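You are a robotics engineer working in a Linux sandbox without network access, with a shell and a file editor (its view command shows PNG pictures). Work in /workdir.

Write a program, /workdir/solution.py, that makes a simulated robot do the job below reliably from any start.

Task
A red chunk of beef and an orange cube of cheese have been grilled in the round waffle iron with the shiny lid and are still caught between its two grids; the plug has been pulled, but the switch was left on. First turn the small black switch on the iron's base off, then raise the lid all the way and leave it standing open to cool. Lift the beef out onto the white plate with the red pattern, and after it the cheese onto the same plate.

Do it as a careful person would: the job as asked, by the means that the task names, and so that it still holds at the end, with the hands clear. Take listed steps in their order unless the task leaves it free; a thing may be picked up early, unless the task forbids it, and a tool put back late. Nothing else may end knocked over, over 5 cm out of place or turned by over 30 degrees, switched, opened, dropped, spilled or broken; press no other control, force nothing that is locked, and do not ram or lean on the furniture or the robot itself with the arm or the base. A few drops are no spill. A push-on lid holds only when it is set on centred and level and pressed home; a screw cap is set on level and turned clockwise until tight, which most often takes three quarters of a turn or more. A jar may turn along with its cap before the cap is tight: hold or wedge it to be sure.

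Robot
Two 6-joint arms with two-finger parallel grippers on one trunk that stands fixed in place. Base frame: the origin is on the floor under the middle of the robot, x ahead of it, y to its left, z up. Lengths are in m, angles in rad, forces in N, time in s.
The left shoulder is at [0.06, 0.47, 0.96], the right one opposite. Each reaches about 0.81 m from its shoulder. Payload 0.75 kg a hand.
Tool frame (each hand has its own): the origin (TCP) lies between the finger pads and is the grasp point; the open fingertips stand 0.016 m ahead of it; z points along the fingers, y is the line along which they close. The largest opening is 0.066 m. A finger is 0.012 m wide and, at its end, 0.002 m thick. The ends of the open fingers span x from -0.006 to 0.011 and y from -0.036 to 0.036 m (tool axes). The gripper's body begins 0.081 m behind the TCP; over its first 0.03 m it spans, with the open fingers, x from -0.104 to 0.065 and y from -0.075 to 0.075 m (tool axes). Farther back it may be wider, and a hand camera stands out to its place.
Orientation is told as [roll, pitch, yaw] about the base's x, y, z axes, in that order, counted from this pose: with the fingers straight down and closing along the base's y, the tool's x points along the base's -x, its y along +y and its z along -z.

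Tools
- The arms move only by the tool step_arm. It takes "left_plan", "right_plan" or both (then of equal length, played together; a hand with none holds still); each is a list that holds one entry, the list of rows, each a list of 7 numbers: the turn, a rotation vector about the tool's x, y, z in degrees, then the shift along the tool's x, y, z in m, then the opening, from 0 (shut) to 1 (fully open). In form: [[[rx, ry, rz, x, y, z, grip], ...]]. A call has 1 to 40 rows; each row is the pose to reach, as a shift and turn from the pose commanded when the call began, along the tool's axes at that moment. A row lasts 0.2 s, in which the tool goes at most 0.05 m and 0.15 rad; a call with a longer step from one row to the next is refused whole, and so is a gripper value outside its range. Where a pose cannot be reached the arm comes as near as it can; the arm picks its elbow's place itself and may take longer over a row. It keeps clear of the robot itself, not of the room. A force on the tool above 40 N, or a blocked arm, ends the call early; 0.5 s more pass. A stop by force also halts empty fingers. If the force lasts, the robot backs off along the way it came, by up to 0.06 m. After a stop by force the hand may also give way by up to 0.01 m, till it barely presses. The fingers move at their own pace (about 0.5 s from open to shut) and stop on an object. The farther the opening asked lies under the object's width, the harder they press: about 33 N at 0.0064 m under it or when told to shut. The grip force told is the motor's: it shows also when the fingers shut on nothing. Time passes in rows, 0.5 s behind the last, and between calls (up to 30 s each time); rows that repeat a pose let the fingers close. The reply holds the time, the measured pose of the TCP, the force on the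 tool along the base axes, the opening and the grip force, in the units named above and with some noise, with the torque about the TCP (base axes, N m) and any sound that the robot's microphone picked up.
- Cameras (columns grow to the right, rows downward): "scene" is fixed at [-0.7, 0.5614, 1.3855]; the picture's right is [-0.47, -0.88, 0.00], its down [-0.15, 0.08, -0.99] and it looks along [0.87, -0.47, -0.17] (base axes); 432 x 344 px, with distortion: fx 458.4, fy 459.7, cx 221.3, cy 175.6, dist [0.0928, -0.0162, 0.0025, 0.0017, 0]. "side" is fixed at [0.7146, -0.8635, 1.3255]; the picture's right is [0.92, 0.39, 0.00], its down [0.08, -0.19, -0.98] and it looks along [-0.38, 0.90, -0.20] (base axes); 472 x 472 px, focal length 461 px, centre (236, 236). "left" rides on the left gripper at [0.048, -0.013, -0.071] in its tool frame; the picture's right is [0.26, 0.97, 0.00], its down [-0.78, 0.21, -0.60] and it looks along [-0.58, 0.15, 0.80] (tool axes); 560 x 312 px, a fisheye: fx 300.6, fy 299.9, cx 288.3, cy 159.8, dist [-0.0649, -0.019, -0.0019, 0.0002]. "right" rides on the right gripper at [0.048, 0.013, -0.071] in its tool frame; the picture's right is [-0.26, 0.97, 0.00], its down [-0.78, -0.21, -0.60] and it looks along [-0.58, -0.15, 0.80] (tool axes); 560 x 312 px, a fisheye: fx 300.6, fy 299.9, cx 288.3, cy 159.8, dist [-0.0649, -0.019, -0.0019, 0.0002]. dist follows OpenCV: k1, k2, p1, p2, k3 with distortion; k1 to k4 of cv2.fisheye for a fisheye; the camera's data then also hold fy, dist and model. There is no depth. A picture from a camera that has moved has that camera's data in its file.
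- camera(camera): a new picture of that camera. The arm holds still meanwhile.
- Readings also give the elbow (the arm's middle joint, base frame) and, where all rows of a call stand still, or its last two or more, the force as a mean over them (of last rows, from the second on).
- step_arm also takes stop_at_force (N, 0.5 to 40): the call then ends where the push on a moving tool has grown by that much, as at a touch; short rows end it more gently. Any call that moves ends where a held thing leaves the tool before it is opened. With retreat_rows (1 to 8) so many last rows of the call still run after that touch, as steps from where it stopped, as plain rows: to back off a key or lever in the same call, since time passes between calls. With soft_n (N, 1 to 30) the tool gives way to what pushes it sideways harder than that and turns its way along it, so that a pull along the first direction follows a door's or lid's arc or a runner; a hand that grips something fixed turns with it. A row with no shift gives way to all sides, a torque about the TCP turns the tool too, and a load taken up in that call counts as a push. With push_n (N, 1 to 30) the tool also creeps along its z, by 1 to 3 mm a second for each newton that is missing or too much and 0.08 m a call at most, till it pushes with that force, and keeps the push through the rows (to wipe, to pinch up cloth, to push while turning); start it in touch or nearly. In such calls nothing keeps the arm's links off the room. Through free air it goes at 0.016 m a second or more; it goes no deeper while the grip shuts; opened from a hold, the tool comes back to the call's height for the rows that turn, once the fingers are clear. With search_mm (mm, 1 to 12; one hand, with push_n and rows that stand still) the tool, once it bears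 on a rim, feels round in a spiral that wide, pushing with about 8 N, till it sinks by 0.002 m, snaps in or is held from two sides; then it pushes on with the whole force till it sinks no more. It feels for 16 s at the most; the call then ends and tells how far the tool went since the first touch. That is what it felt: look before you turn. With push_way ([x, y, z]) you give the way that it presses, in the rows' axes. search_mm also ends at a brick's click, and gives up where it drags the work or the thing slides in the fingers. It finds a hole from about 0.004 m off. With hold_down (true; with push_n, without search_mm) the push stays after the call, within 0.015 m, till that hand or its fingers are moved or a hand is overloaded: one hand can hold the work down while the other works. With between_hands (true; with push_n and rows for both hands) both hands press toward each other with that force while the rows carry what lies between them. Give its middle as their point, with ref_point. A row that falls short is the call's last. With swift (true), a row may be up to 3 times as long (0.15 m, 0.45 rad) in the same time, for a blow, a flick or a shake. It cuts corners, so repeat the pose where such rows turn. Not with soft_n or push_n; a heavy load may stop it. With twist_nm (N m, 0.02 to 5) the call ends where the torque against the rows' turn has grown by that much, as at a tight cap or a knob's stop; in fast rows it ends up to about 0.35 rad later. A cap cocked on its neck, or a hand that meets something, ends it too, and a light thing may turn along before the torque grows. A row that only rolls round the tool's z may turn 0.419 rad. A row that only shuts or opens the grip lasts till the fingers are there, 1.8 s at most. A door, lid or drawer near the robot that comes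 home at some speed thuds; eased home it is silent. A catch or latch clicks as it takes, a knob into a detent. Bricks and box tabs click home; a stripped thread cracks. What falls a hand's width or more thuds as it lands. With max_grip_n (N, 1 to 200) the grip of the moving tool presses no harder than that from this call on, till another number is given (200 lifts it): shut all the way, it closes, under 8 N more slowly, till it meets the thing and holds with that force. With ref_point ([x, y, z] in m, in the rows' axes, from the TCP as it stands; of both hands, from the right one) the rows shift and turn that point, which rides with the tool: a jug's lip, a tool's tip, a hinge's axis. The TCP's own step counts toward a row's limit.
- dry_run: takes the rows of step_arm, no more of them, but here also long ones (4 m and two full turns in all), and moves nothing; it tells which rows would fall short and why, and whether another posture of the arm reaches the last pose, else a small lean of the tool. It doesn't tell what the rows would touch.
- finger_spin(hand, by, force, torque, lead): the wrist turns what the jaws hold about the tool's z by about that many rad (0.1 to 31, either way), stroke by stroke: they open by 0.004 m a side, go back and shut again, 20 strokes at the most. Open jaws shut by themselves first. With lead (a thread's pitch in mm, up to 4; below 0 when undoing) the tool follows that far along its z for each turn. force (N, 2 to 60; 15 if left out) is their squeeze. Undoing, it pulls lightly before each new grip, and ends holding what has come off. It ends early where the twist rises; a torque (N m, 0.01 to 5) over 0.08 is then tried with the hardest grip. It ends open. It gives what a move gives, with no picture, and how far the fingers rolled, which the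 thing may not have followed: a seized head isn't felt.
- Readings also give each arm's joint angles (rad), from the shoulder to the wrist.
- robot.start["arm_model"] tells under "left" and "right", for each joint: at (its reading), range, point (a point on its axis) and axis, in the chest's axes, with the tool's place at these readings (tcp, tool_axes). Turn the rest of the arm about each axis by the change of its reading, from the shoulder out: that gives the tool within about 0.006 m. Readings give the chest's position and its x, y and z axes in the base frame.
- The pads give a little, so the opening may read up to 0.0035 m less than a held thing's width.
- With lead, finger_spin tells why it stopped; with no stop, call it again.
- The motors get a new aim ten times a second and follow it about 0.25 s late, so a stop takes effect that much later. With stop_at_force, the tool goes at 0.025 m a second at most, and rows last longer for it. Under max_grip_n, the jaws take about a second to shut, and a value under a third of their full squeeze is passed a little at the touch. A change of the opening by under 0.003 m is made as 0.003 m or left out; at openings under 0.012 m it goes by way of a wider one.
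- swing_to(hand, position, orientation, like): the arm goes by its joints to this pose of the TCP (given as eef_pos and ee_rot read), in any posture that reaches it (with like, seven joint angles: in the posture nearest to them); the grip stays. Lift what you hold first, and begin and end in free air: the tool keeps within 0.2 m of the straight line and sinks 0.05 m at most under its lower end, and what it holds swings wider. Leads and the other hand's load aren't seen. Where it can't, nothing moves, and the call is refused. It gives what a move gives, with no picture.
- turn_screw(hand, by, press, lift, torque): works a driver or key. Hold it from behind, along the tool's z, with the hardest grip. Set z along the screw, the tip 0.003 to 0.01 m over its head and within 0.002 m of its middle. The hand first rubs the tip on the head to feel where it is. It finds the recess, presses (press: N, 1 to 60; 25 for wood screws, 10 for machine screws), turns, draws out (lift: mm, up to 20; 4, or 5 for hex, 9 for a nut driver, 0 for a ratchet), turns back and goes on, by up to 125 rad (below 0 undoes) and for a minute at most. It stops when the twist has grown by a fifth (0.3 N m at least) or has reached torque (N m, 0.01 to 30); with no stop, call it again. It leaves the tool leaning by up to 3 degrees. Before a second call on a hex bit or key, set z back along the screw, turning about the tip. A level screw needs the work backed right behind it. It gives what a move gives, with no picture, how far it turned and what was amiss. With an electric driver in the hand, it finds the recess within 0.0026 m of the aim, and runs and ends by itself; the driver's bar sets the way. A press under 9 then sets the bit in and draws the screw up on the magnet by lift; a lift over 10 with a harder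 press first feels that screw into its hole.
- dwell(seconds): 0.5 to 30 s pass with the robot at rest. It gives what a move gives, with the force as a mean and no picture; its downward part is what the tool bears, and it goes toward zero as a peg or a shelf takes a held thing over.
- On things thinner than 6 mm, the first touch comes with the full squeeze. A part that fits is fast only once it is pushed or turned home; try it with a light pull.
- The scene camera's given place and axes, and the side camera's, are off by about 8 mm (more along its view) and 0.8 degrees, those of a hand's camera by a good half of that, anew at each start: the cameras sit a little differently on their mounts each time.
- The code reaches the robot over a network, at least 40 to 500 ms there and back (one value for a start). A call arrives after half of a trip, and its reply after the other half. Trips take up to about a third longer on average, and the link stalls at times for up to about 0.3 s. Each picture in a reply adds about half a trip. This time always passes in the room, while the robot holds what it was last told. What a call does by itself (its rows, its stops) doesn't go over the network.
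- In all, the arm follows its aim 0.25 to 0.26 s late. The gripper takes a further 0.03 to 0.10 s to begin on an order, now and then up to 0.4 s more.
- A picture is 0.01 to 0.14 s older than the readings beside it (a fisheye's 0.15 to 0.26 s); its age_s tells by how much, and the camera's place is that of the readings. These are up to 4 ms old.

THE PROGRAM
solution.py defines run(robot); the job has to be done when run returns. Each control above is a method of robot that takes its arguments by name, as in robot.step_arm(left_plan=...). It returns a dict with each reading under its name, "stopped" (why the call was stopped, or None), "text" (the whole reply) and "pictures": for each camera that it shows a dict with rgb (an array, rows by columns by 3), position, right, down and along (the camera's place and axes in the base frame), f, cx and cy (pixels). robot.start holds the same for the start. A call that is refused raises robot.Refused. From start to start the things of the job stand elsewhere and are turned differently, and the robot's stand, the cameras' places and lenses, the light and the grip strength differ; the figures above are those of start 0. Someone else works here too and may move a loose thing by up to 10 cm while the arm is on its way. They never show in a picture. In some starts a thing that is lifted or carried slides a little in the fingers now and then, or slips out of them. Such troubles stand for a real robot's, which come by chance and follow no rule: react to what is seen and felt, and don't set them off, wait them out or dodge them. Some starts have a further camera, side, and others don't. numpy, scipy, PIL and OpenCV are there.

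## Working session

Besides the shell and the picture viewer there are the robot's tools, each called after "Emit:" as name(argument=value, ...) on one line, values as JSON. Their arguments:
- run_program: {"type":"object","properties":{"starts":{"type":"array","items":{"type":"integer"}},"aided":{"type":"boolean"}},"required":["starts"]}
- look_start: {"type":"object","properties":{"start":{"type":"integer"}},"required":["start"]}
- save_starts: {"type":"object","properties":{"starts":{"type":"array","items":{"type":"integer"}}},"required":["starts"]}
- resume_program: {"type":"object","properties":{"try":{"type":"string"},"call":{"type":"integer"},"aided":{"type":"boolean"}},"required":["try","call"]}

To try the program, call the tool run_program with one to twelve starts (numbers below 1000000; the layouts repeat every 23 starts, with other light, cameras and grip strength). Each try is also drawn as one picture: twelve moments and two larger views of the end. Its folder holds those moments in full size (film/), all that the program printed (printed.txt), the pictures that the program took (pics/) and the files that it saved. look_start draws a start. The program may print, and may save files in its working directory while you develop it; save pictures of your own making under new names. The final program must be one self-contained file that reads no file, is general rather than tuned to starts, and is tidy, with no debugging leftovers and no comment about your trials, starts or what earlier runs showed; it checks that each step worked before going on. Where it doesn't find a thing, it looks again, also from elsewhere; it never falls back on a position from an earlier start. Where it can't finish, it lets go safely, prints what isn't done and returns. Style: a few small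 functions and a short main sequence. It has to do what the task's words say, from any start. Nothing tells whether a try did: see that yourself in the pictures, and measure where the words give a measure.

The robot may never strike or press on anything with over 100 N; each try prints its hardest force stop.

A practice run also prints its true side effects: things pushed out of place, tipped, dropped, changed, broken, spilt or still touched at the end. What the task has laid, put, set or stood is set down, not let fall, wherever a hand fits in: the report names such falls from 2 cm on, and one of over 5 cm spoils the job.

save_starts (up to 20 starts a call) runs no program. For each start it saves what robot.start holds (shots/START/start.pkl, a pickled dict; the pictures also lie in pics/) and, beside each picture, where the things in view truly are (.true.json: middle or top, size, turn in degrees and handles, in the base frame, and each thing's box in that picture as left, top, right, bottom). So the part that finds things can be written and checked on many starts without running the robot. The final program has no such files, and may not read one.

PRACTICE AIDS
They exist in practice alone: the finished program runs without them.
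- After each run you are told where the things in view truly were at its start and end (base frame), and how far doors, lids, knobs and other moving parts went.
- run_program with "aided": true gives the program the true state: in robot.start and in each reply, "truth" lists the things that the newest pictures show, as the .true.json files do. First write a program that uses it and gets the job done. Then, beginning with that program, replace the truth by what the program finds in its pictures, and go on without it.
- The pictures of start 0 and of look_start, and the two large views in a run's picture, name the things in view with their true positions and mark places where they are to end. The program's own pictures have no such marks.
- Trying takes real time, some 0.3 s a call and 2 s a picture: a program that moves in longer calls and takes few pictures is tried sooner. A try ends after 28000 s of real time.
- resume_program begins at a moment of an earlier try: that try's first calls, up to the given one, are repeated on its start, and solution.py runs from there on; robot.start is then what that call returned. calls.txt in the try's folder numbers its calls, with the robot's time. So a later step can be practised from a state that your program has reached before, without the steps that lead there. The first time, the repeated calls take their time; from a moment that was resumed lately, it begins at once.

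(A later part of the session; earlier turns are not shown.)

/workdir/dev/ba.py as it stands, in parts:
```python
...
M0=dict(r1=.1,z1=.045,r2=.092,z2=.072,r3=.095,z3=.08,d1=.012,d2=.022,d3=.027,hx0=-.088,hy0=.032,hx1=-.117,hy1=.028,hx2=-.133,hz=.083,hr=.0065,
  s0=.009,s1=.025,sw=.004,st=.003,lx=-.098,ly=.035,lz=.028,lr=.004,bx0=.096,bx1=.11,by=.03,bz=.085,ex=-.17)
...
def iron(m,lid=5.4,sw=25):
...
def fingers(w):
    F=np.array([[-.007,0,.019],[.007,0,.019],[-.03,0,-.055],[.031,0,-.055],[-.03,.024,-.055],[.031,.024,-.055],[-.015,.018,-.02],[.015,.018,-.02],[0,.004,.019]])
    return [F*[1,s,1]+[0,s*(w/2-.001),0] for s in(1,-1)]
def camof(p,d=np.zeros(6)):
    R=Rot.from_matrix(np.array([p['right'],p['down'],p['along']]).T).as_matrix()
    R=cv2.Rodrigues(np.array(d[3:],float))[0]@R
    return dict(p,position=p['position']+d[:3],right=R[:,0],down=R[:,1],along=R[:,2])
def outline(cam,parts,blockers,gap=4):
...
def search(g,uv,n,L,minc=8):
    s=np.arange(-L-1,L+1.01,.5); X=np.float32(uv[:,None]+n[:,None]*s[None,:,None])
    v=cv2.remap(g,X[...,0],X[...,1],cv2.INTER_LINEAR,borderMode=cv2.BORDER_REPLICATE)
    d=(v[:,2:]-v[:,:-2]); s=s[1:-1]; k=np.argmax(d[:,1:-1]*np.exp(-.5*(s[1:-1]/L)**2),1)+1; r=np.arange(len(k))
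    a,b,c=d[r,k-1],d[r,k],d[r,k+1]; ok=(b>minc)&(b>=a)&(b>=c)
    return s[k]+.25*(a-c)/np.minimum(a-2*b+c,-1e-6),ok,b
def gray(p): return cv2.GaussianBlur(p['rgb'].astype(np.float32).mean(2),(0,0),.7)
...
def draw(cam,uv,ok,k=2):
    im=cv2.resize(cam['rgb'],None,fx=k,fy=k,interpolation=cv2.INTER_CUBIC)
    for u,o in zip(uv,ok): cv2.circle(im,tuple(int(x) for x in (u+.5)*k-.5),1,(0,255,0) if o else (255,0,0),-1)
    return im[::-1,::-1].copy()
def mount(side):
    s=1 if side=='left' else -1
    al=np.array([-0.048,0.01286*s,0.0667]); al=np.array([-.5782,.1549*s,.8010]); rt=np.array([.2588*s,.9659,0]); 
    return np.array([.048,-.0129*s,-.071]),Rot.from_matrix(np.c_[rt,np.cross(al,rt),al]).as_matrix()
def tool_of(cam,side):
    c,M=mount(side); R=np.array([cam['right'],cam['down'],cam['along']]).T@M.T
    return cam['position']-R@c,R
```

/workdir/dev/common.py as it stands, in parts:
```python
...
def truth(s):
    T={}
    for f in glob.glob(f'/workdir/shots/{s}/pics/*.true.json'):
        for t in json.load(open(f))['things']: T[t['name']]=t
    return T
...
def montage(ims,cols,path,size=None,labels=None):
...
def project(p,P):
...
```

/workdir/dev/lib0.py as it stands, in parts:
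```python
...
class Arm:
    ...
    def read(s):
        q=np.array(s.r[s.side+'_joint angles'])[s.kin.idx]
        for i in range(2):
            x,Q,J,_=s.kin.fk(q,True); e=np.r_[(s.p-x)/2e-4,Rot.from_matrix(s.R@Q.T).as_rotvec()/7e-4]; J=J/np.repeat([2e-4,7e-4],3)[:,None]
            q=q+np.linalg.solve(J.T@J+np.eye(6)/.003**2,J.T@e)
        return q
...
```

```bash
cd /workdir; cat dev/e5.py; cat dev/ba.py; cat dev/ba1.py; cat dev/common.py
```

```text
def run(robot):
    T=things(robot.start); LOG.append(('start',robot.start))
    C=np.array(T['waffle iron lid']['pivot'])-[.102,0,.077]; side='left' if C[1]>0 else 'right'; sg=1 if side=='left' else -1
    a=Arm(robot,side); S=np.array([.06,.47*sg,.96])
    def head(p): return np.degrees(np.arctan2(p[1]-S[1],p[0]-S[0]))
    def look(tag,cam=None):
        r=a.look(cam); LOG[-1][1]['what']=tag
        for n,t in things(r).items():
            if n in T and n in('waffle iron','cake plate','beef chunk','cheese cube') and np.abs(np.array(t['centre'])-T[n]['centre']).max()>.004: print(tag,n,T[n]['centre'],'->',t['centre'],t.get('yaw'),t.get('tilt'))
            T[n]=t
    def view(tag,cam,tg,roll=0):
        p,R=lookpose(side,C+np.array(cam)*[1,sg,1],C+np.array(tg)*[1,sg,1],roll*sg)
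        try: a.swing(p,R)
        except AssertionError as e: print(tag,cam,e); return
        look(tag)
    try:
        for cam,tg,roll in [([-.25,.2,.42],[0,0,.05],0),([-.22,.1,.3],[0,0,.05],0),([-.2,-.05,.3],[0,0,.05],0),([-.24,.0,.21],[-.02,0,.05],0),([-.13,.2,.22],[-.04,0,.05],0),([-.05,.2,.3],[-.02,0,.05],0),
              ([-.12,.05,.35],[0,0,.05],180),([-.2,-.02,.28],[-.02,0,.05],90),([-.24,-.08,.2],[-.03,0,.05],90),([-.22,.1,.3],[0,0,.05],0)]: view('closed',cam,tg,roll)
        H=C+[.102,0,.077]
        def handle(deg): t=np.radians(deg+1.45); return H+.2347*np.array([-np.cos(t),0,np.sin(t)])
        yaw=head(C)*.5
        R=aim(yaw,35,90*sg); z=R[:,2]; tip=C+[-.116,0,.05]; back=np.array([-.06*np.cos(np.radians(yaw)),-.06*np.sin(np.radians(yaw)),0])
        a.swing(tip+back+[-.02,0,.12],R); a.go(tip+back-z*.016,R); look('preswitch'); a.setgrip(0)
        a.go(tip-z*.016,R); look('switch'); a.go(tip-z*.016-[0,0,.033],R,step=.008,learn=False); look('switch'); a.go(tip-z*.016,R); a.go(tip+back-z*.016,R); a.setgrip(.7); look('postswitch')
        R=barpose(yaw,10,sg); z=R[:,2]
        a.go(handle(5.4)-z*.06,R); look('prelid'); a.go(handle(5.4),R); a.setgrip(0,max_grip_n=12); look('lid')
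        y1=head(handle(100))*.8
        for lo,hi in[(5.4,50),(50,101)]:
            a.path([(handle(d),barpose(yaw+(y1-yaw)*d/100,10,sg)) for d in np.linspace(lo,hi,10)[1:]],learn=False); look('lid')
        a.setgrip(.55); look('lid'); a.go(a.p-a.R[:,2]*.05); look('lid'); a.setgrip(1); a.go(a.p-a.R[:,2]*.06); look('lid'); print('lid',T['waffle iron lid']['now'],'switch',T.get('waffle iron switch',{}).get('now'))
        a.swing(C+[-.15,.05*sg,.3],aim(head(C),60))
        for cam,tg in [([-.22,.1,.3],[0,0,.1]),([-.18,.0,.24],[0,0,.07]),([-.12,.14,.24],[0,0,.07])]: view('open',cam,tg)
        P=np.array(T['cake plate']['centre']); d=(P-S)*[1,1,0]; dist=np.linalg.norm(d); d/=dist; n=np.array([-d[1],d[0],0])
        dip=70 if dist<.6 else 45
        for name,off in [('beef chunk',-1),('cheese cube',1)]:
            f=np.array(T[name]['centre']); R=aim(0,dip); z=R[:,2]
            a.swing(f-z*.13+[0,0,.0],R); look('food')
            a.go(f-z*.06+[0,0,.0],R); look('food'); f=np.array(T[name]['centre'])
            a.go(f+[0,0,.004],R); look('grasp')
            a.setgrip(0,max_grip_n=5); look('grasp')
            a.go(f+[-.02,0,.08],R); look('held')
            P=np.array(T['cake plate']['centre'])
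            g=P+off*.024*n-d*min(.03,max(0,dist-.71))+[0,0,.014]; R=aim(head(P),dip)
            if np.linalg.norm((g-S)[:2])>.735: print('too far',dist); a.go(f+[0,0,.004]); a.setgrip(1); a.go(f+[-.02,0,.08]); break
            a.swing(g-d*.08+[0,0,.1],R); look('plate'); a.go(g-d*.03+[0,0,.045],R); look('plate')
            P2=np.array(T['cake plate']['centre']); g+=P2-P
            a.go(g+[0,0,.02],R); a.go(g,R); look('place')
            a.setgrip(min(1,a.r[side+'_width']/.066+.2)); look('placed')
            a.go(g+[0,0,.03]-R[:,2]*.08,R); a.setgrip(1); look('after')
        P=np.array(T['cake plate']['centre'])
        for back,up in [(.25,.3),(.2,.2)]:
            p,R=lookpose(side,P-d*back+[0,0,up],P)
            try: a.swing(p,R); look('plateview')
            except AssertionError as e: print('plateview',e)
    finally: save()
from common import *
from scipy.spatial.transform import Rotation as Rot
from scipy.optimize import least_squares
def Ry(a): return cv2.Rodrigues(np.array([0,a,0.]))[0]
def ring(r,z,n=36): a=np.arange(n)*2*np.pi/n; return np.c_[r*np.cos(a),r*np.sin(a),np.full(n,z)]
def box(lo,hi): return np.array([[x,y,z] for x in(lo[0],hi[0]) for y in (lo[1],hi[1]) for z in (lo[2],hi[2])])
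def ball(n=60):
    k=np.arange(n)+.5; z=1-2*k/n; a=k*2.399963; return np.c_[np.sqrt(1-z*z)*np.cos(a),np.sqrt(1-z*z)*np.sin(a),z]
BALL=ball(80)
def tube(a,b,r,n=16):
    d=(b-a)/np.linalg.norm(b-a); u=np.array([0,0,1.]); v=np.cross(d,u); t=np.arange(n)*2*np.pi/n
    c=r*(np.outer(np.cos(t),u)+np.outer(np.sin(t),v)); return np.vstack([a+c,b+c])
M0=dict(r1=.1,z1=.045,r2=.092,z2=.072,r3=.095,z3=.08,d1=.012,d2=.022,d3=.027,hx0=-.088,hy0=.032,hx1=-.117,hy1=.028,hx2=-.133,hz=.083,hr=.0065,
  s0=.009,s1=.025,sw=.004,st=.003,lx=-.098,ly=.035,lz=.028,lr=.004,bx0=.096,bx1=.11,by=.03,bz=.085,ex=-.17)
H=np.array([.102,0,.077]); SW=np.array([-.103,0,.025])
def iron(m,lid=5.4,sw=25):
    L=lambda P:(P-H)@Ry(np.radians(lid)).T+H
    h=np.array([[m['hx0'],m['hy0']],[m['hx1'],m['hy1']],[m['hx2'],0],[m['hx1'],-m['hy1']],[m['hx0'],-m['hy0']]]); h=np.c_[h,np.full(5,m['hz'])]
    P={'top':ring(m['r1'],m['z1']),'pan':np.vstack([ring(m['r2'],m['z1']),ring(m['r2'],m['z2'])]),
       'lid':L(np.vstack([ring(m['r3']*k,m['z3']+d) for k,d in[(1,0),(.8,m['d1']),(.5,m['d2']),(.15,m['d3'])]])),
       'lever':box([-m['s1'],-m['sw'],-m['st']],[-m['s0'],m['sw'],m['st']])@Ry(np.radians(sw)).T+SW,
       'hinge':box([m['bx0'],-m['by'],.04],[m['bx1'],m['by'],m['bz']])}
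    for k in range(4): P['h%d'%k]=L(tube(h[k],h[k+1],m['hr']))
    for k in (1,2,3): P['k%d'%k]=L(h[k]+BALL*m['hr'])
    for s in(1,-1): P['lamp%d'%s]=BALL[::3]*[.002,m['lr'],m['lr']]+[m['lx'],s*m['ly'],m['lz']]
    return P
def fingers(w):
    F=np.array([[-.007,0,.019],[.007,0,.019],[-.03,0,-.055],[.031,0,-.055],[-.03,.024,-.055],[.031,.024,-.055],[-.015,.018,-.02],[.015,.018,-.02],[0,.004,.019]])
    return [F*[1,s,1]+[0,s*(w/2-.001),0] for s in(1,-1)]
def camof(p,d=np.zeros(6)):
    R=Rot.from_matrix(np.array([p['right'],p['down'],p['along']]).T).as_matrix()
    R=cv2.Rodrigues(np.array(d[3:],float))[0]@R
    return dict(p,position=p['position']+d[:3],right=R[:,0],down=R[:,1],along=R[:,2])
def outline(cam,parts,blockers,gap=4):
    R=np.array([cam['right'],cam['down'],cam['along']]); hulls=[];I=[];J=[];T=[];K=[]; o=0; polys=[]
    for k,V in enumerate(list(parts)+list(blockers)):
        c=(V-cam['position'])@R.T; xy=c[:,:2]/np.maximum(c[:,2:],.004)
        h=cv2.convexHull(np.float32(xy*300),returnPoints=False)[:,0]; i=h; j=np.roll(h,-1)
        uv=project(cam,V); ln=np.minimum(np.linalg.norm(uv[i]-uv[j],axis=1),400); cum=np.r_[0,np.cumsum(ln)]
        s=np.arange(gap/2,cum[-1],gap); e=np.searchsorted(cum,s)-1; t=(s-cum[e])/np.maximum(ln[e],1e-6)
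        polys.append(np.float32(xy[h]*300))
        if k<len(parts): I+=list(i[e]+o);J+=list(j[e]+o);T+=list(t);K+=[k]*len(t); o+=len(V)
    I,J,T,K=map(np.array,(I,J,T,K)); V=np.vstack(parts); P=V[I]+(V[J]-V[I])*T[:,None]
    uv=project(cam,P); d=project(cam,P+(V[J]-V[I])*.01)-uv; d/=np.linalg.norm(d,axis=1)[:,None]+1e-12; n=np.c_[d[:,1],-d[:,0]]
    c=(P-cam['position'])@R.T; xy=c[:,:2]/np.maximum(c[:,2:],.004)*300
    h,w=cam['rgb'].shape[:2]; ok=(uv[:,0]>5)&(uv[:,0]<w-5)&(uv[:,1]>5)&(uv[:,1]<h-5)&(c[:,2]>.01)
    for k,pl in enumerate(polys):
        e=np.roll(pl,-1,0)-pl; e/=np.linalg.norm(e,axis=1)[:,None]+1e-9; nn=np.c_[e[:,1],-e[:,0]]
        dist=(xy@nn.T-(pl*nn).sum(1)).max(1)
        ok&=(K==k)|(dist>(4 if k>=len(parts) else 0.3))
    return I[ok],J[ok],T[ok],K[ok],uv[ok],n[ok]
def search(g,uv,n,L,minc=8):
    s=np.arange(-L-1,L+1.01,.5); X=np.float32(uv[:,None]+n[:,None]*s[None,:,None])
    v=cv2.remap(g,X[...,0],X[...,1],cv2.INTER_LINEAR,borderMode=cv2.BORDER_REPLICATE)
    d=(v[:,2:]-v[:,:-2]); s=s[1:-1]; k=np.argmax(d[:,1:-1]*np.exp(-.5*(s[1:-1]/L)**2),1)+1; r=np.arange(len(k))
    a,b,c=d[r,k-1],d[r,k],d[r,k+1]; ok=(b>minc)&(b>=a)&(b>=c)
    return s[k]+.25*(a-c)/np.minimum(a-2*b+c,-1e-6),ok,b
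def gray(p): return cv2.GaussianBlur(p['rgb'].astype(np.float32).mean(2),(0,0),.7)
def toolpose(r,side):
    return np.array(r[side+'_eef_pos']),Rot.from_euler('xyz',r[side+'_ee_rot']).as_matrix()@np.diag([-1.,1,-1])
def draw(cam,uv,ok,k=2):
    im=cv2.resize(cam['rgb'],None,fx=k,fy=k,interpolation=cv2.INTER_CUBIC)
    for u,o in zip(uv,ok): cv2.circle(im,tuple(int(x) for x in (u+.5)*k-.5),1,(0,255,0) if o else (255,0,0),-1)
    return im[::-1,::-1].copy()
def mount(side):
    s=1 if side=='left' else -1
    al=np.array([-0.048,0.01286*s,0.0667]); al=np.array([-.5782,.1549*s,.8010]); rt=np.array([.2588*s,.9659,0]); 
    return np.array([.048,-.0129*s,-.071]),Rot.from_matrix(np.c_[rt,np.cross(al,rt),al]).as_matrix()
def tool_of(cam,side):
    c,M=mount(side); R=np.array([cam['right'],cam['down'],cam['along']]).T@M.T
    return cam['position']-R@c,R
from ba import *
L=[r for t,r in pickle.load(open('../runs/003_start1/log.pkl','rb')) if t=='look']
C=np.array([.55,.18,.9]); m=dict(M0); D=np.zeros((len(L),6)); keys=[k for k in m if k!='ex']
def corr(r,d,Ls):
    p=r['pictures']['left']; cam=camof(p,d); x,R=tool_of(cam,'left')
    bl=[f@R.T+x for f in fingers(.066)]
    I,J,T,K,uv,n=outline(cam,[v+C for v in iron(m).values()],bl); s,ok,b=search(gray(p),uv,n,Ls)
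    return I[ok],J[ok],T[ok],(uv+n*s[:,None])[ok],n[ok],draw(cam,uv,ok)
def res(p,d,V,c): I,J,T,uv,n=c[:5]; return ((project(camof(p,d),V[I]+(V[J]-V[I])*T[:,None])-uv)*n).sum(1)
sig=np.repeat([.006,.05],3)
for Ls in [16,12,8,5]:
    for i,r in enumerate(L):
        c=corr(r,D[i],Ls); V=np.vstack(list(iron(m).values()))+C; p=r['pictures']['left']
        D[i]=least_squares(lambda d:np.r_[res(p,d,V,c)/(Ls/4),d/sig],D[i],loss='cauchy',x_scale=sig).x
for Ls in [6,5,4,3,3]:
    cs=[corr(r,D[i],Ls) for i,r in enumerate(L)]
    def f(x):
        mm=dict(zip(keys,x[:len(keys)])); V=np.vstack(list(iron(mm).values()))+C; DD=x[len(keys):].reshape(-1,6)
        return np.concatenate([res(r['pictures']['left'],d,V,c)/.7 for r,d,c in zip(L,DD,cs)]+[(DD/sig).ravel()*.5,[(mm[k]-M0[k])/.006 for k in keys]])
    o=least_squares(f,np.r_[[m[k] for k in keys],D.ravel()],loss='cauchy',x_scale=.01,max_nfev=12); m.update(zip(keys,o.x)); D=o.x[len(keys):].reshape(-1,6); print(Ls,np.median(np.abs(o.fun))*.7)
print({k:round(float(v),4) for k,v in m.items()}); print(np.c_[D[:,:3]*1000,np.degrees(D[:,3:])].round(1))
montage([corr(L[i],D[i],3)[5][:,270:900] for i in [1,2,3,4,5,8]],3,'m1.png')
import json,glob,os,pickle,numpy as np,cv2
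def truth(s):
    T={}
    for f in glob.glob(f'/workdir/shots/{s}/pics/*.true.json'):
        for t in json.load(open(f))['things']: T[t['name']]=t
    return T
def start(s): return pickle.load(open(f'/workdir/shots/{s}/start.pkl','rb'))
def montage(ims,cols,path,size=None,labels=None):
    if size: ims=[cv2.resize(i,size,interpolation=cv2.INTER_CUBIC) for i in ims]
    h=max(i.shape[0] for i in ims); w=max(i.shape[1] for i in ims)
    rows=(len(ims)+cols-1)//cols
    M=np.zeros((rows*h,cols*w,3),np.uint8)
    for k,i in enumerate(ims):
        r,c=divmod(k,cols); M[r*h:r*h+i.shape[0],c*w:c*w+i.shape[1]]=i
        if labels: cv2.putText(M,str(labels[k]),(c*w+3,r*h+14),0,0.5,(255,0,255),1)
    cv2.imwrite(path,M[...,::-1])
def project(p,P):
    P=np.atleast_2d(np.array(P,float))-p['position']
    R=np.array([p['right'],p['down'],p['along']]); c=P@R.T
    f=p['f']; fy=p.get('fy',f); d=p.get('dist')
    if p.get('model')=='fisheye':
        r=np.hypot(c[:,0],c[:,1]); th=np.arctan2(r,c[:,2]); td=th*(1+d[0]*th**2+d[1]*th**4+d[2]*th**6+d[3]*th**8)
        x=c[:,0]/np.maximum(r,1e-9)*td; y=c[:,1]/np.maximum(r,1e-9)*td
    else:
        x=c[:,0]/c[:,2]; y=c[:,1]/c[:,2]
        if d is not None:
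            r2=x*x+y*y; k=1+d[0]*r2+d[1]*r2**2+d[4]*r2**3
            x,y=x*k+2*d[2]*x*y+d[3]*(r2+2*x*x), y*k+d[2]*(r2+2*y*y)+2*d[3]*x*y
    return np.c_[f*x+p['cx'],fy*y+p['cy']]
def crop(im,uv,r,k):
    M=np.float32([[k,0,-k*(uv[0]-r)],[0,k,-k*(uv[1]-r)]])
    return cv2.warpAffine(im,M,(int(2*r*k),int(2*r*k)),flags=cv2.INTER_CUBIC)
```

```bash
cd /workdir/dev; cat > v1.py <<'E'
from common import *
import sys
run=sys.argv[1]; idx=[int(i) for i in sys.argv[2:]]
L=[r for t,r in pickle.load(open(f'../runs/{run}/log.pkl','rb')) if t=='look']
print([(i,r['what']) for i,r in enumerate(L)])
montage([list(L[i]['pictures'].values())[0]['rgb'][::-1,::-1] for i in idx],3,'m1.png',labels=[f"{i} {L[i]['what']}" for i in idx])
E
python v1.py 007_start0 0 1 3 10 11 13 14 15 19 20 21 23 24 25 26; cat lagfit.py
```

```text
[(0, 'closed'), (1, 'closed'), (2, 'closed'), (3, 'closed'), (4, 'closed'), (5, 'closed'), (6, 'closed'), (7, 'preswitch'), (8, 'switch'), (9, 'switch'), (10, 'postswitch'), (11, 'prelid'), (12, 'lid'), (13, 'lid'), (14, 'lid'), (15, 'lid'), (16, 'lid'), (17, 'lid'), (18, 'open'), (19, 'open'), (20, 'open'), (21, 'food'), (22, 'food'), (23, 'grasp'), (24, 'grasp'), (25, 'held'), (26, 'plate'), (27, 'plate'), (28, 'place'), (29, 'placed'), (30, 'after'), (31, 'food'), (32, 'food'), (33, 'grasp'), (34, 'grasp'), (35, 'held'), (36, 'plate'), (37, 'plate'), (38, 'place'), (39, 'placed'), (40, 'after'), (41, 'plateview'), (42, 'plateview')]
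from common import *
exec(open('lib0.py').read())
np.set_printoptions(linewidth=200,suppress=True)
def grav(kin,q):
    x,R,J,P=kin.fk(q,True); A=J[3:].T
    pts=[(P[1]+P[2])/2,(P[2]+P[4])/2,P[4]*.5+x*.5]; ms=[.8,.7,.9]; last=[1,3,5]
    return np.array([sum(m*np.cross(p-P[i],[0,0,-9.81])@A[i] for p,m,l in zip(pts,ms,last) if l>=i) for i in range(6)])
for s in (0,2,3,13):
    L=pickle.load(open(f'../runs/007_start{s}/log.pkl','rb')); st=L[0][1]; rows=[]
    for k,(t,r) in enumerate(L):
        if t in('swing','move') and k+1<len(L):
            side=r['side']; kin=Kin(st,side); J=kin.fk(r['q'],True)[2]
            tau=J.T@np.r_[r[side+'_force'],r[side+'_moment']]; what=L[k+1][1].get('what')
            rows.append((r['q']-r['qc'],r['way'],tau,grav(kin,r['q']),what in('closed','open','food','plate','plateview','after','held','preswitch','prelid') and r['q'][2]>.7))
            if what=='switch': print('   switch',(rows[-1][0]*1000).round(),r['way'].round(),tau.round(2),r[side+'_force'])
    dq,way,tau,g,free=map(np.array,zip(*rows))
    print(s,side)
    for i in range(6):
        m=free&(np.abs(way[:,i])==1)
        A=np.c_[dq[m,i],np.ones(m.sum()),g[m,i]]; k=np.linalg.lstsq(A,tau[m,i],rcond=None)[0]
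        B=np.c_[np.ones(m.sum()),g[m,i],-way[m,i],-way[m,i]*np.abs(g[m,i])]; c=np.linalg.lstsq(B,dq[m,i]*1000,rcond=None)[0]
        print('  j',i,'tau~dq,1,g',k.round(2),'| lag: 1,g,band,band*g',c.round(1),'rms',np.std(B@c-dq[m,i]*1000).round(1),'g',g[m,i].min().round(1),g[m,i].max().round(1))
```

View /workdir/dev/m1.png

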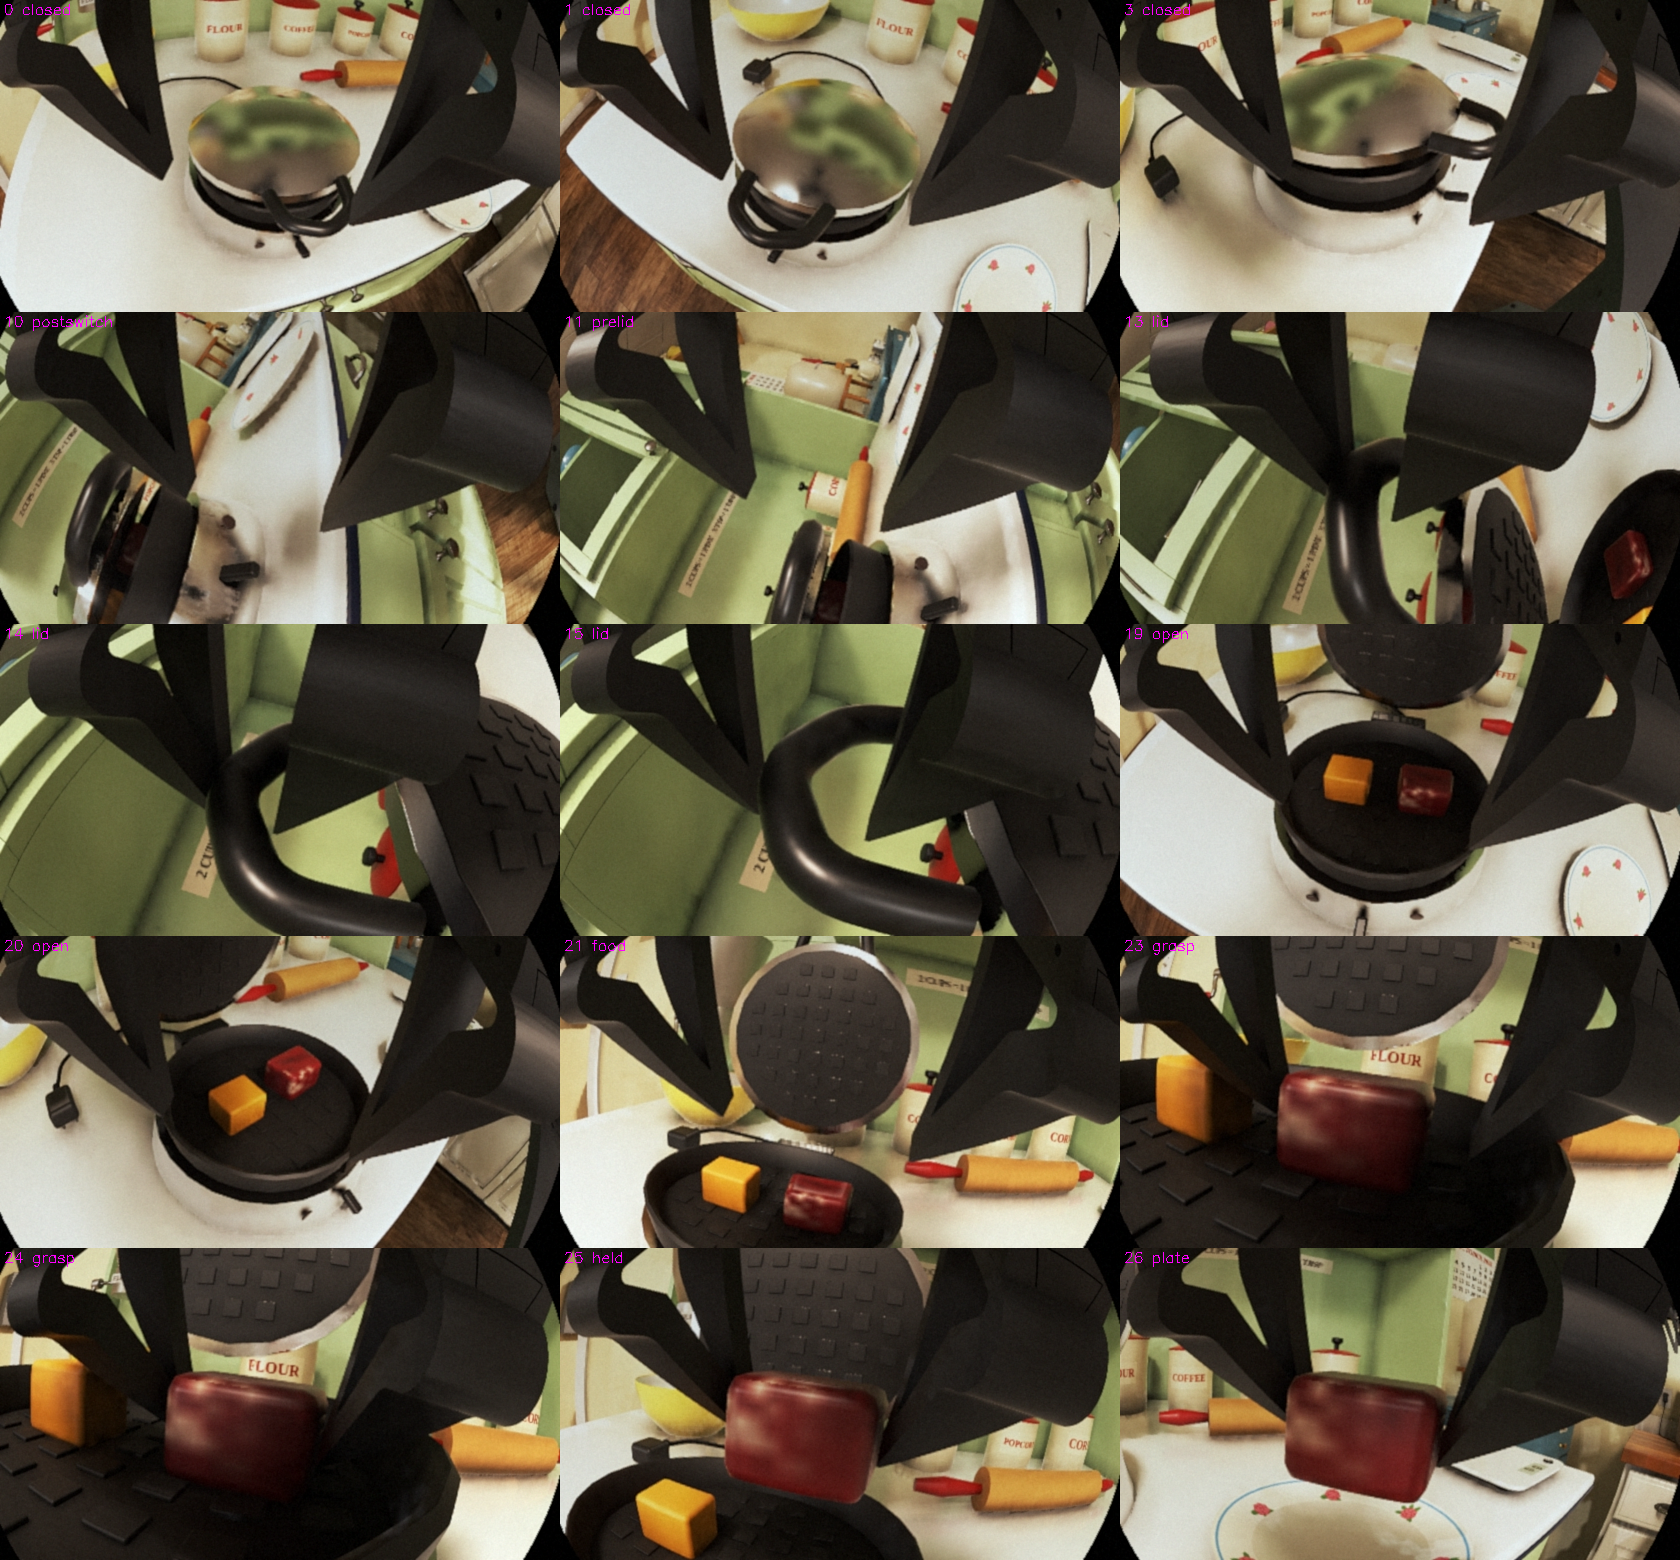

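```bash
cd /workdir/dev; python - <<'E'
import re
s=open('ba.py').read()
old=s[s.index('def search('):s.index('def gray(')]
new='''def search(g,uv,n,L,minc=8,ridge=False):
    s=np.arange(-L-2,L+2.01,.5); X=np.float32(uv[:,None]+n[:,None]*s[None,:,None])
    v=cv2.remap(g,X[...,0],X[...,1],cv2.INTER_LINEAR,borderMode=cv2.BORDER_REPLICATE)
    d=v if ridge else np.gradient(v,axis=1)*4
    a,b,c=d[:,:-2],d[:,1:-1],d[:,2:]; s=s[1:-1]
    w=np.where((b>=a)&(b>c)&(b>minc),np.sqrt(np.abs(b))*np.exp(-.5*(s/(.7*L))**2),0); k=w.argmax(1); r=np.arange(len(k))
    a,b,c=a[r,k],b[r,k],c[r,k]
    return s[k]+.25*(a-c)/np.minimum(a-2*b+c,-1e-6),w[r,k]>0,b
'''
s=s.replace(old,new)
old=s[s.index('def mount('):s.index('def tool_of(')]
new='''def mount(side):
    s=1 if side=='left' else -1
    return np.array([.0478,-.0127*s,-.0707]),Rot.from_matrix([[.2562*s,-.7757,-.5767],[.9666,.2055*s,.1529*s],[0,-.5967,.8025]]).as_matrix()
M1=dict(M0,r1=.0979,z1=.0447,r2=.091,z2=.0725,r3=.0939,z3=.0803,d1=.0154,d2=.0228,d3=.0243,hx0=-.0886,hy0=.0352,hx1=-.1229,hy1=.0287,hx2=-.1367,hz=.0832,hr=.0064,s1=.0236,st=.0025,lx=-.0962,ly=.0398,lz=.0256,lr=.0055,bx0=.091,bx1=.101,by=.03,bz=.0835)
'''
s=s.replace(old,new); open('ba.py','w').write(s)
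E
cat > pv.py <<'E'
from ba import *
np.set_printoptions(linewidth=200,suppress=True)
out={}
sig=np.repeat([.01,.06],3)
for run in ['006_start1','007_start0','007_start2','007_start3','007_start13']:
    LG=pickle.load(open(f'../runs/{run}/log.pkl','rb')); L=[r for t,r in LG if t=='look']
    T={t['name']:t for t in LG[0][1]['truth']} if LG[0][0]=='start' else truth(1); ims=[]; print(run); d=np.zeros(6)
    C=np.array(T['waffle iron lid']['pivot'])-[.102,0,.077]
    for i,r in enumerate(L):
        if r.get('what')!='closed': continue
        side=r['side']; p=r['pictures'][side]; V=np.vstack(list(iron(M1).values()))+C
        for Ls in [16,12,8,5,3,3]:
            cam=camof(p,d); x,R=tool_of(cam,side)
            I,J,Tt,K,uv,n=outline(cam,[v+C for v in iron(M1).values()],[f@R.T+x for f in fingers(.066)]); s,ok,b=search(gray(p),uv,n,Ls)
            P=(V[I]+(V[J]-V[I])*Tt[:,None])[ok]; tg=(uv+n*s[:,None])[ok]
            o=least_squares(lambda d:np.r_[((project(camof(p,d),P)-tg)*n[ok]).sum(1)/(Ls/4),d/sig],d,loss='cauchy',x_scale=sig); d=o.x
        x,R=tool_of(camof(p,d),side); x0,R0_=tool_of(p,side)
        print(i,'cam',(d[:3]*1000).round(1),'rot',np.degrees(d[3:]).round(1),'tcp',((x-x0)*1000).round(1),'res %.2f ok %.2f n %d'%(np.median(np.abs(s[ok])),(ok&(np.abs(s)<1.5)).mean(),len(ok)),r['q'].round(2))
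        out[run,i]=d; ims.append(draw(cam,uv,ok,1))
    montage(ims,4,f'pv_{run}.png')
pickle.dump(out,open('pv.pkl','wb'))
E
python pv.py
```

```text
006_start1Traceback (most recent call last):
  File "/workdir/dev/pv.py", line 20, in <module>
    montage(ims,4,f'pv_{run}.png')
    ~~~~~~~^^^^^^^^^^^^^^^^^^^^^^^
  File "/workdir/dev/common.py", line 10, in montage
    h=max(i.shape[0] for i in ims); w=max(i.shape[1] for i in ims)
ValueError: max() iterable argument is empty
```

```bash
cd /workdir/dev; sed -i "s/'006_start1',//" pv.py; python pv.py
```

```text
007_start0
0 cam [-6.2 -6.1  0.9] rot [ 2.4 -1.3 -0.7] tcp [-5.2 -4.1  1.1] res 0.31 ok 0.86 n 145 [ 0.22  0.05  1.25  0.14  1.72 -0.27]
1 cam [ -2.2 -10.4  -1.1] rot [ 2.3 -1.4 -1.2] tcp [-0.3 -8.7  0.7] res 0.31 ok 0.79 n 160 [0.5  0.3  0.93 0.05 1.78 0.66]
2 cam [-9.7 -3.5 -5.7] rot [ 1.8 -3.5 -2.1] tcp [-6.7 -4.5 -1.5] res 0.60 ok 0.74 n 145 [ 0.49 -0.04  1.65 -0.04  1.19  0.39]
3 cam [-10.3  -2.6   1.7] rot [ 2.3 -1.8 -0.4] tcp [-8.9 -0.6  0.2] res 0.38 ok 0.83 n 176 [-0.03  0.27  1.23  0.32  1.64 -1.26]
4 cam [-6.5 -4.8  0.1] rot [ 2.  -1.1 -1.9] tcp [-5.  -4.3  1.3] res 0.34 ok 0.84 n 138 [ 0.78  0.38  1.06 -0.76  1.88 -0.64]
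5 cam [-6.1 -4.1 -1.7] rot [ 1.8 -0.9 -2.4] tcp [-4.2 -5.4  0.2] res 0.48 ok 0.84 n 154 [ 0.92  0.49  1.19 -0.87  1.91 -0.07]
6 cam [-5.9 -6.1  1. ] rot [ 2.4 -1.4 -0.9] tcp [-4.7 -4.3  1.4] res 0.32 ok 0.88 n 147 [ 0.22  0.05  1.26  0.15  1.71 -0.28]
007_start2
0 cam [ 0.2 -6.6 10.3] rot [-1.2 -2.   1.6] tcp [ 1.7 -6.3 11.7] res 0.30 ok 0.86 n 150 [ 0.75 -0.23  1.57  0.06  1.62  0.23]
1 cam [-2.8 -0.9 12.1] rot [-1.6 -1.6  2.5] tcp [-0.4 -0.4 13.8] res 0.54 ok 0.79 n 154 [ 0.95  0.13  1.18 -0.01  1.7   1.1 ]
2 cam [ 1.9  4.7 20.4] rot [-1.8  0.3  1.4] tcp [ 1.7  4.8 20. ] res 0.43 ok 0.83 n 147 [ 1.05 -0.14  1.77 -0.21  1.25  0.99]
3 cam [ 1.8 -2.4  9.7] rot [-0.8 -1.1  2.3] tcp [ 0.4 -2.1  9.3] res 0.37 ok 0.89 n 178 [ 0.34 -0.19  1.79  0.3   1.44 -0.94]
4 cam [-3.1 -1.2  7.8] rot [ 0.6 -1.5  1.7] tcp [-2.9 -0.3  8.4] res 0.26 ok 0.95 n 159 [ 0.36  0.16  1.13  0.11  1.93 -1.13]
5 cam [-9.7  0.8  8.1] rot [-2.5 -0.5  0.6] tcp [-9.1 -2.2  7.9] res 0.38 ok 0.83 n 182 [ 1.02 -0.33  1.87 -0.86  0.92 -2.24]
6 cam [-10.4  54.8  35. ] rot [-14.2   1.9  -0.2] tcp [-12.6  38.1  29.3] res 0.86 ok 0.54 n 140 [ 0.75 -0.23  1.57  0.07  1.62  0.23]
007_start3
0 cam [4.5 3.3 6.4] rot [ 1.6 -2.1 -2.1] tcp [5.9 3.1 7.7] res 0.36 ok 0.90 n 152 [ 0.86 -0.39  1.7   0.05  1.63  0.34]
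1 cam [0.8 3.6 5.1] rot [ 1.4 -2.  -2.9] tcp [3.7 2.4 7.2] res 0.36 ok 0.81 n 160 [ 1.05  0.01  1.33 -0.03  1.67  1.2 ]
2 cam [ 4.6 -0.3  9.7] rot [ 1.5 -1.2 -2.5] tcp [ 5.7 -1.9 11.2] res 0.42 ok 0.80 n 154 [ 1.18 -0.23  1.87 -0.24  1.28  1.12]
3 cam [ 0.2 -0.6  6.5] rot [ 1.9 -1.7 -2.1] tcp [-0.4  0.3  5.3] res 0.36 ok 0.88 n 176 [ 0.37 -0.36  1.94  0.29  1.44 -0.91]
4 cam [ 1.5 -1.6  4.7] rot [ 0.8 -0.8 -2.3] tcp [ 0.3 -1.   4.1] res 0.25 ok 0.95 n 157 [ 0.38 -0.02  1.36  0.12  1.88 -1.11]
5 cam [-10.   -4.    3.3] rot [ 3.  -1.9 -1.2] tcp [-7.7 -0.6  3.9] res 0.47 ok 0.91 n 175 [ 1.18 -0.43  1.96 -0.92  1.06 -2.14]
6 cam [2.2 1.5 5.5] rot [ 1.6 -2.5 -2.7] tcp [3.7 0.7 7.1] res 0.34 ok 0.91 n 152 [ 0.86 -0.36  1.69  0.05  1.64  0.34]
007_start13
0 cam [-2.3 -2.4  6.8] rot [ 1.3 -0.6 -1.5] tcp [-1.  -2.5  7.9] res 0.41 ok 0.85 n 150 [-0.03 -0.15  1.48  0.17  1.73 -0.52]
1 cam [-2.8 -1.7  7.3] rot [ 1.9 -0.1 -1.4] tcp [-3.  -0.7  7. ] res 0.27 ok 0.82 n 155 [ 0.34 -0.03  1.37  0.07  1.68  0.5 ]
2 cam [-0.   5.7 17.9] rot [ 0.7  1.8 -2.6] tcp [-1.7  3.2 15.8] res 0.54 ok 0.74 n 140 [ 0.29 -0.31  1.93  0.04  1.18  0.17]
3 cam [ 2.3 -3.6  4.9] rot [ 1.1 -0.4 -1.6] tcp [ 4.4 -3.4  6.2] res 0.32 ok 0.90 n 161 [-0.25  0.14  1.42  0.31  1.66 -1.49]
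4 cam [-2.7  3.1  1.9] rot [ 2.1 -0.3 -1.1] tcp [-2.6  4.6  1.9] res 0.30 ok 0.93 n 147 [ 0.7   0.03  1.55 -0.75  1.73 -0.6 ]
5 cam [-2.6  3.3  2.3] rot [ 2.1  0.4 -1.2] tcp [-3.5  3.7  0.8] res 0.41 ok 0.83 n 150 [ 0.88  0.14  1.71 -0.85  1.76  0.03]
6 cam [-1.9 -3.3  6. ] rot [ 1.4 -0.7 -1.4] tcp [-0.5 -3.1  7.3] res 0.35 ok 0.83 n 149 [-0.03 -0.15  1.48  0.17  1.72 -0.52]
```

View /workdir/dev/pv_007_start2.png

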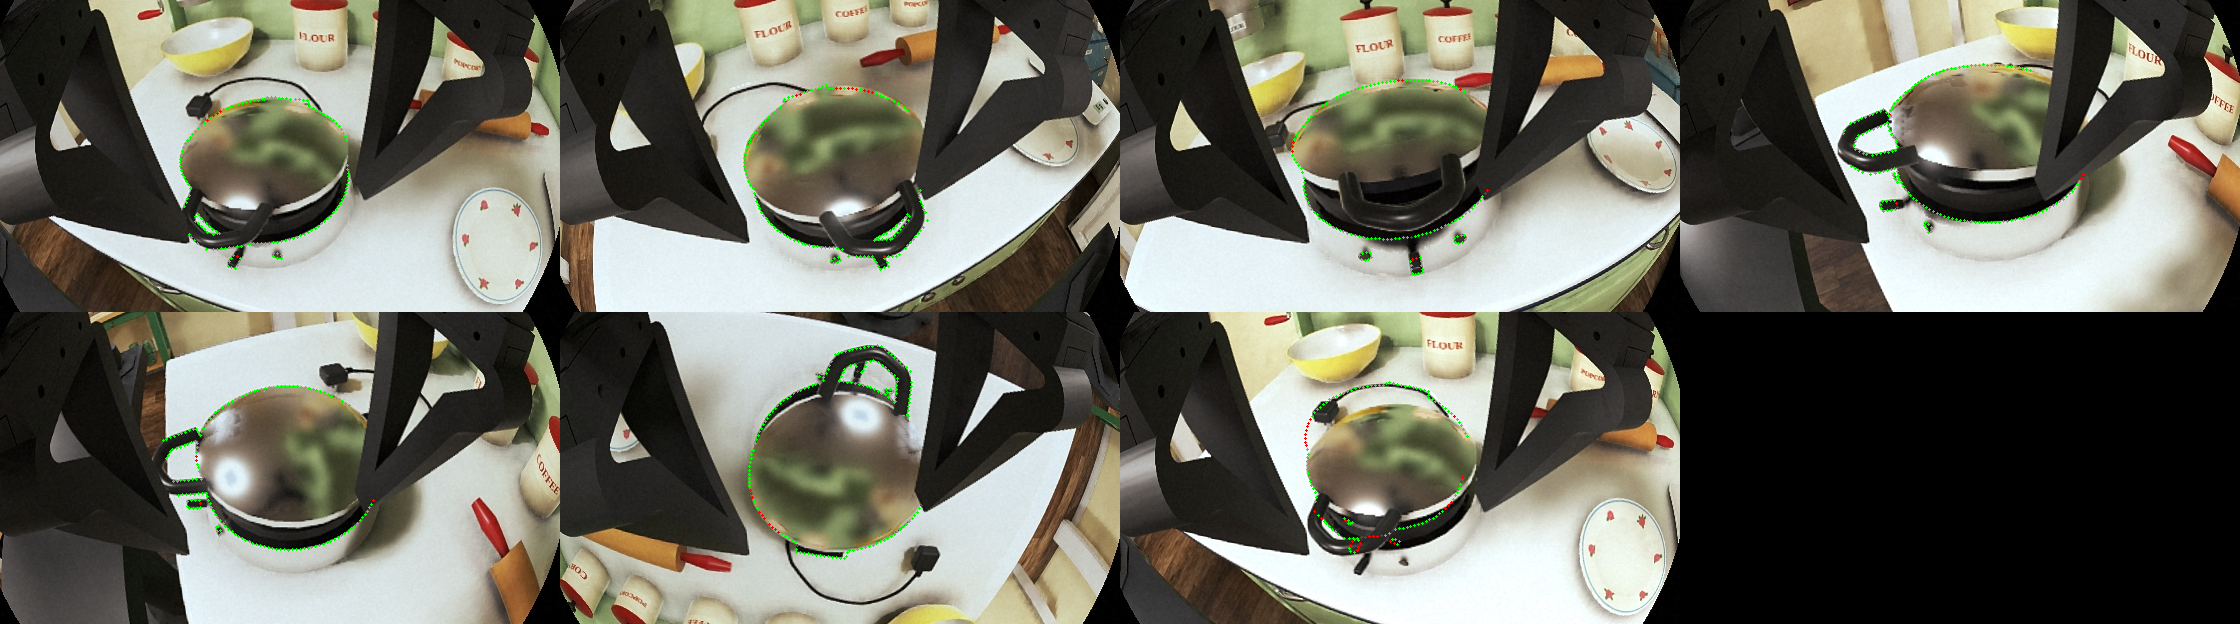

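```bash
cd /workdir/dev; python v1.py 007_start2 8 9 11 17 18 19 20 21 22 26 27 28 30 41 42 >/dev/null; python - <<'E'
from common import *
T=truth(2)
for k,v in T.items(): print(k,{a:b for a,b in v.items() if a not in('name','box')})
E
```

```text
waffle iron switch {'centre': [0.336, -0.17, 0.93], 'handles': [[0.331, -0.17, 0.933]], 'moves': 'turns', 'axis': [0.0, 1.0, 0.0], 'pivot': [0.347, -0.17, 0.925], 'now': 50.0, 'shut_open': [0.0, 50.0]}
waffle iron lid {'centre': [0.447, -0.17, 0.996], 'handles': [[0.319, -0.17, 1.005]], 'moves': 'turns', 'axis': [0.0, 1.0, 0.0], 'pivot': [0.552, -0.17, 0.977], 'now': 5.4, 'shut_open': [0.0, 100.0]}
cake plate {'centre': [0.41, -0.501, 0.912], 'size': [0.18, 0.18, 0.024], 'yaw': 146.0, 'tilt': 0, 'foot_top_z': [0.9, 0.924]}
kitchen scale {'centre': [0.45, -0.73, 0.909], 'size': [0.17, 0.22, 0.018], 'yaw': -90.0, 'tilt': 0, 'foot_top_z': [0.9, 0.918]}
kitchen scale tare button {'centre': [0.364, -0.785, 0.919], 'handles': [[0.364, -0.785, 0.921]], 'moves': 'slides', 'axis': [0.0, 0.0, -1.0], 'now': -0.0, 'shut_open': [0.0, 0.002]}
waffle iron {'centre': [0.452, -0.17, 0.936], 'size': [0.216, 0.22, 0.072], 'yaw': -90.0, 'tilt': 0, 'foot_top_z': [0.9, 0.972]}
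rolling pin {'centre': [0.66, -0.5, 0.928], 'size': [0.42, 0.056, 0.056], 'yaw': 92.0, 'tilt': 0, 'foot_top_z': [0.9, 0.956]}
baking right drawer {'centre': [0.498, -0.579, 0.772], 'handles': [[0.3, -0.579, 0.785]], 'moves': 'slides', 'axis': [-1.0, 0.0, 0.0], 'now': 0.0, 'shut_open': [0.0, 0.345]}
```

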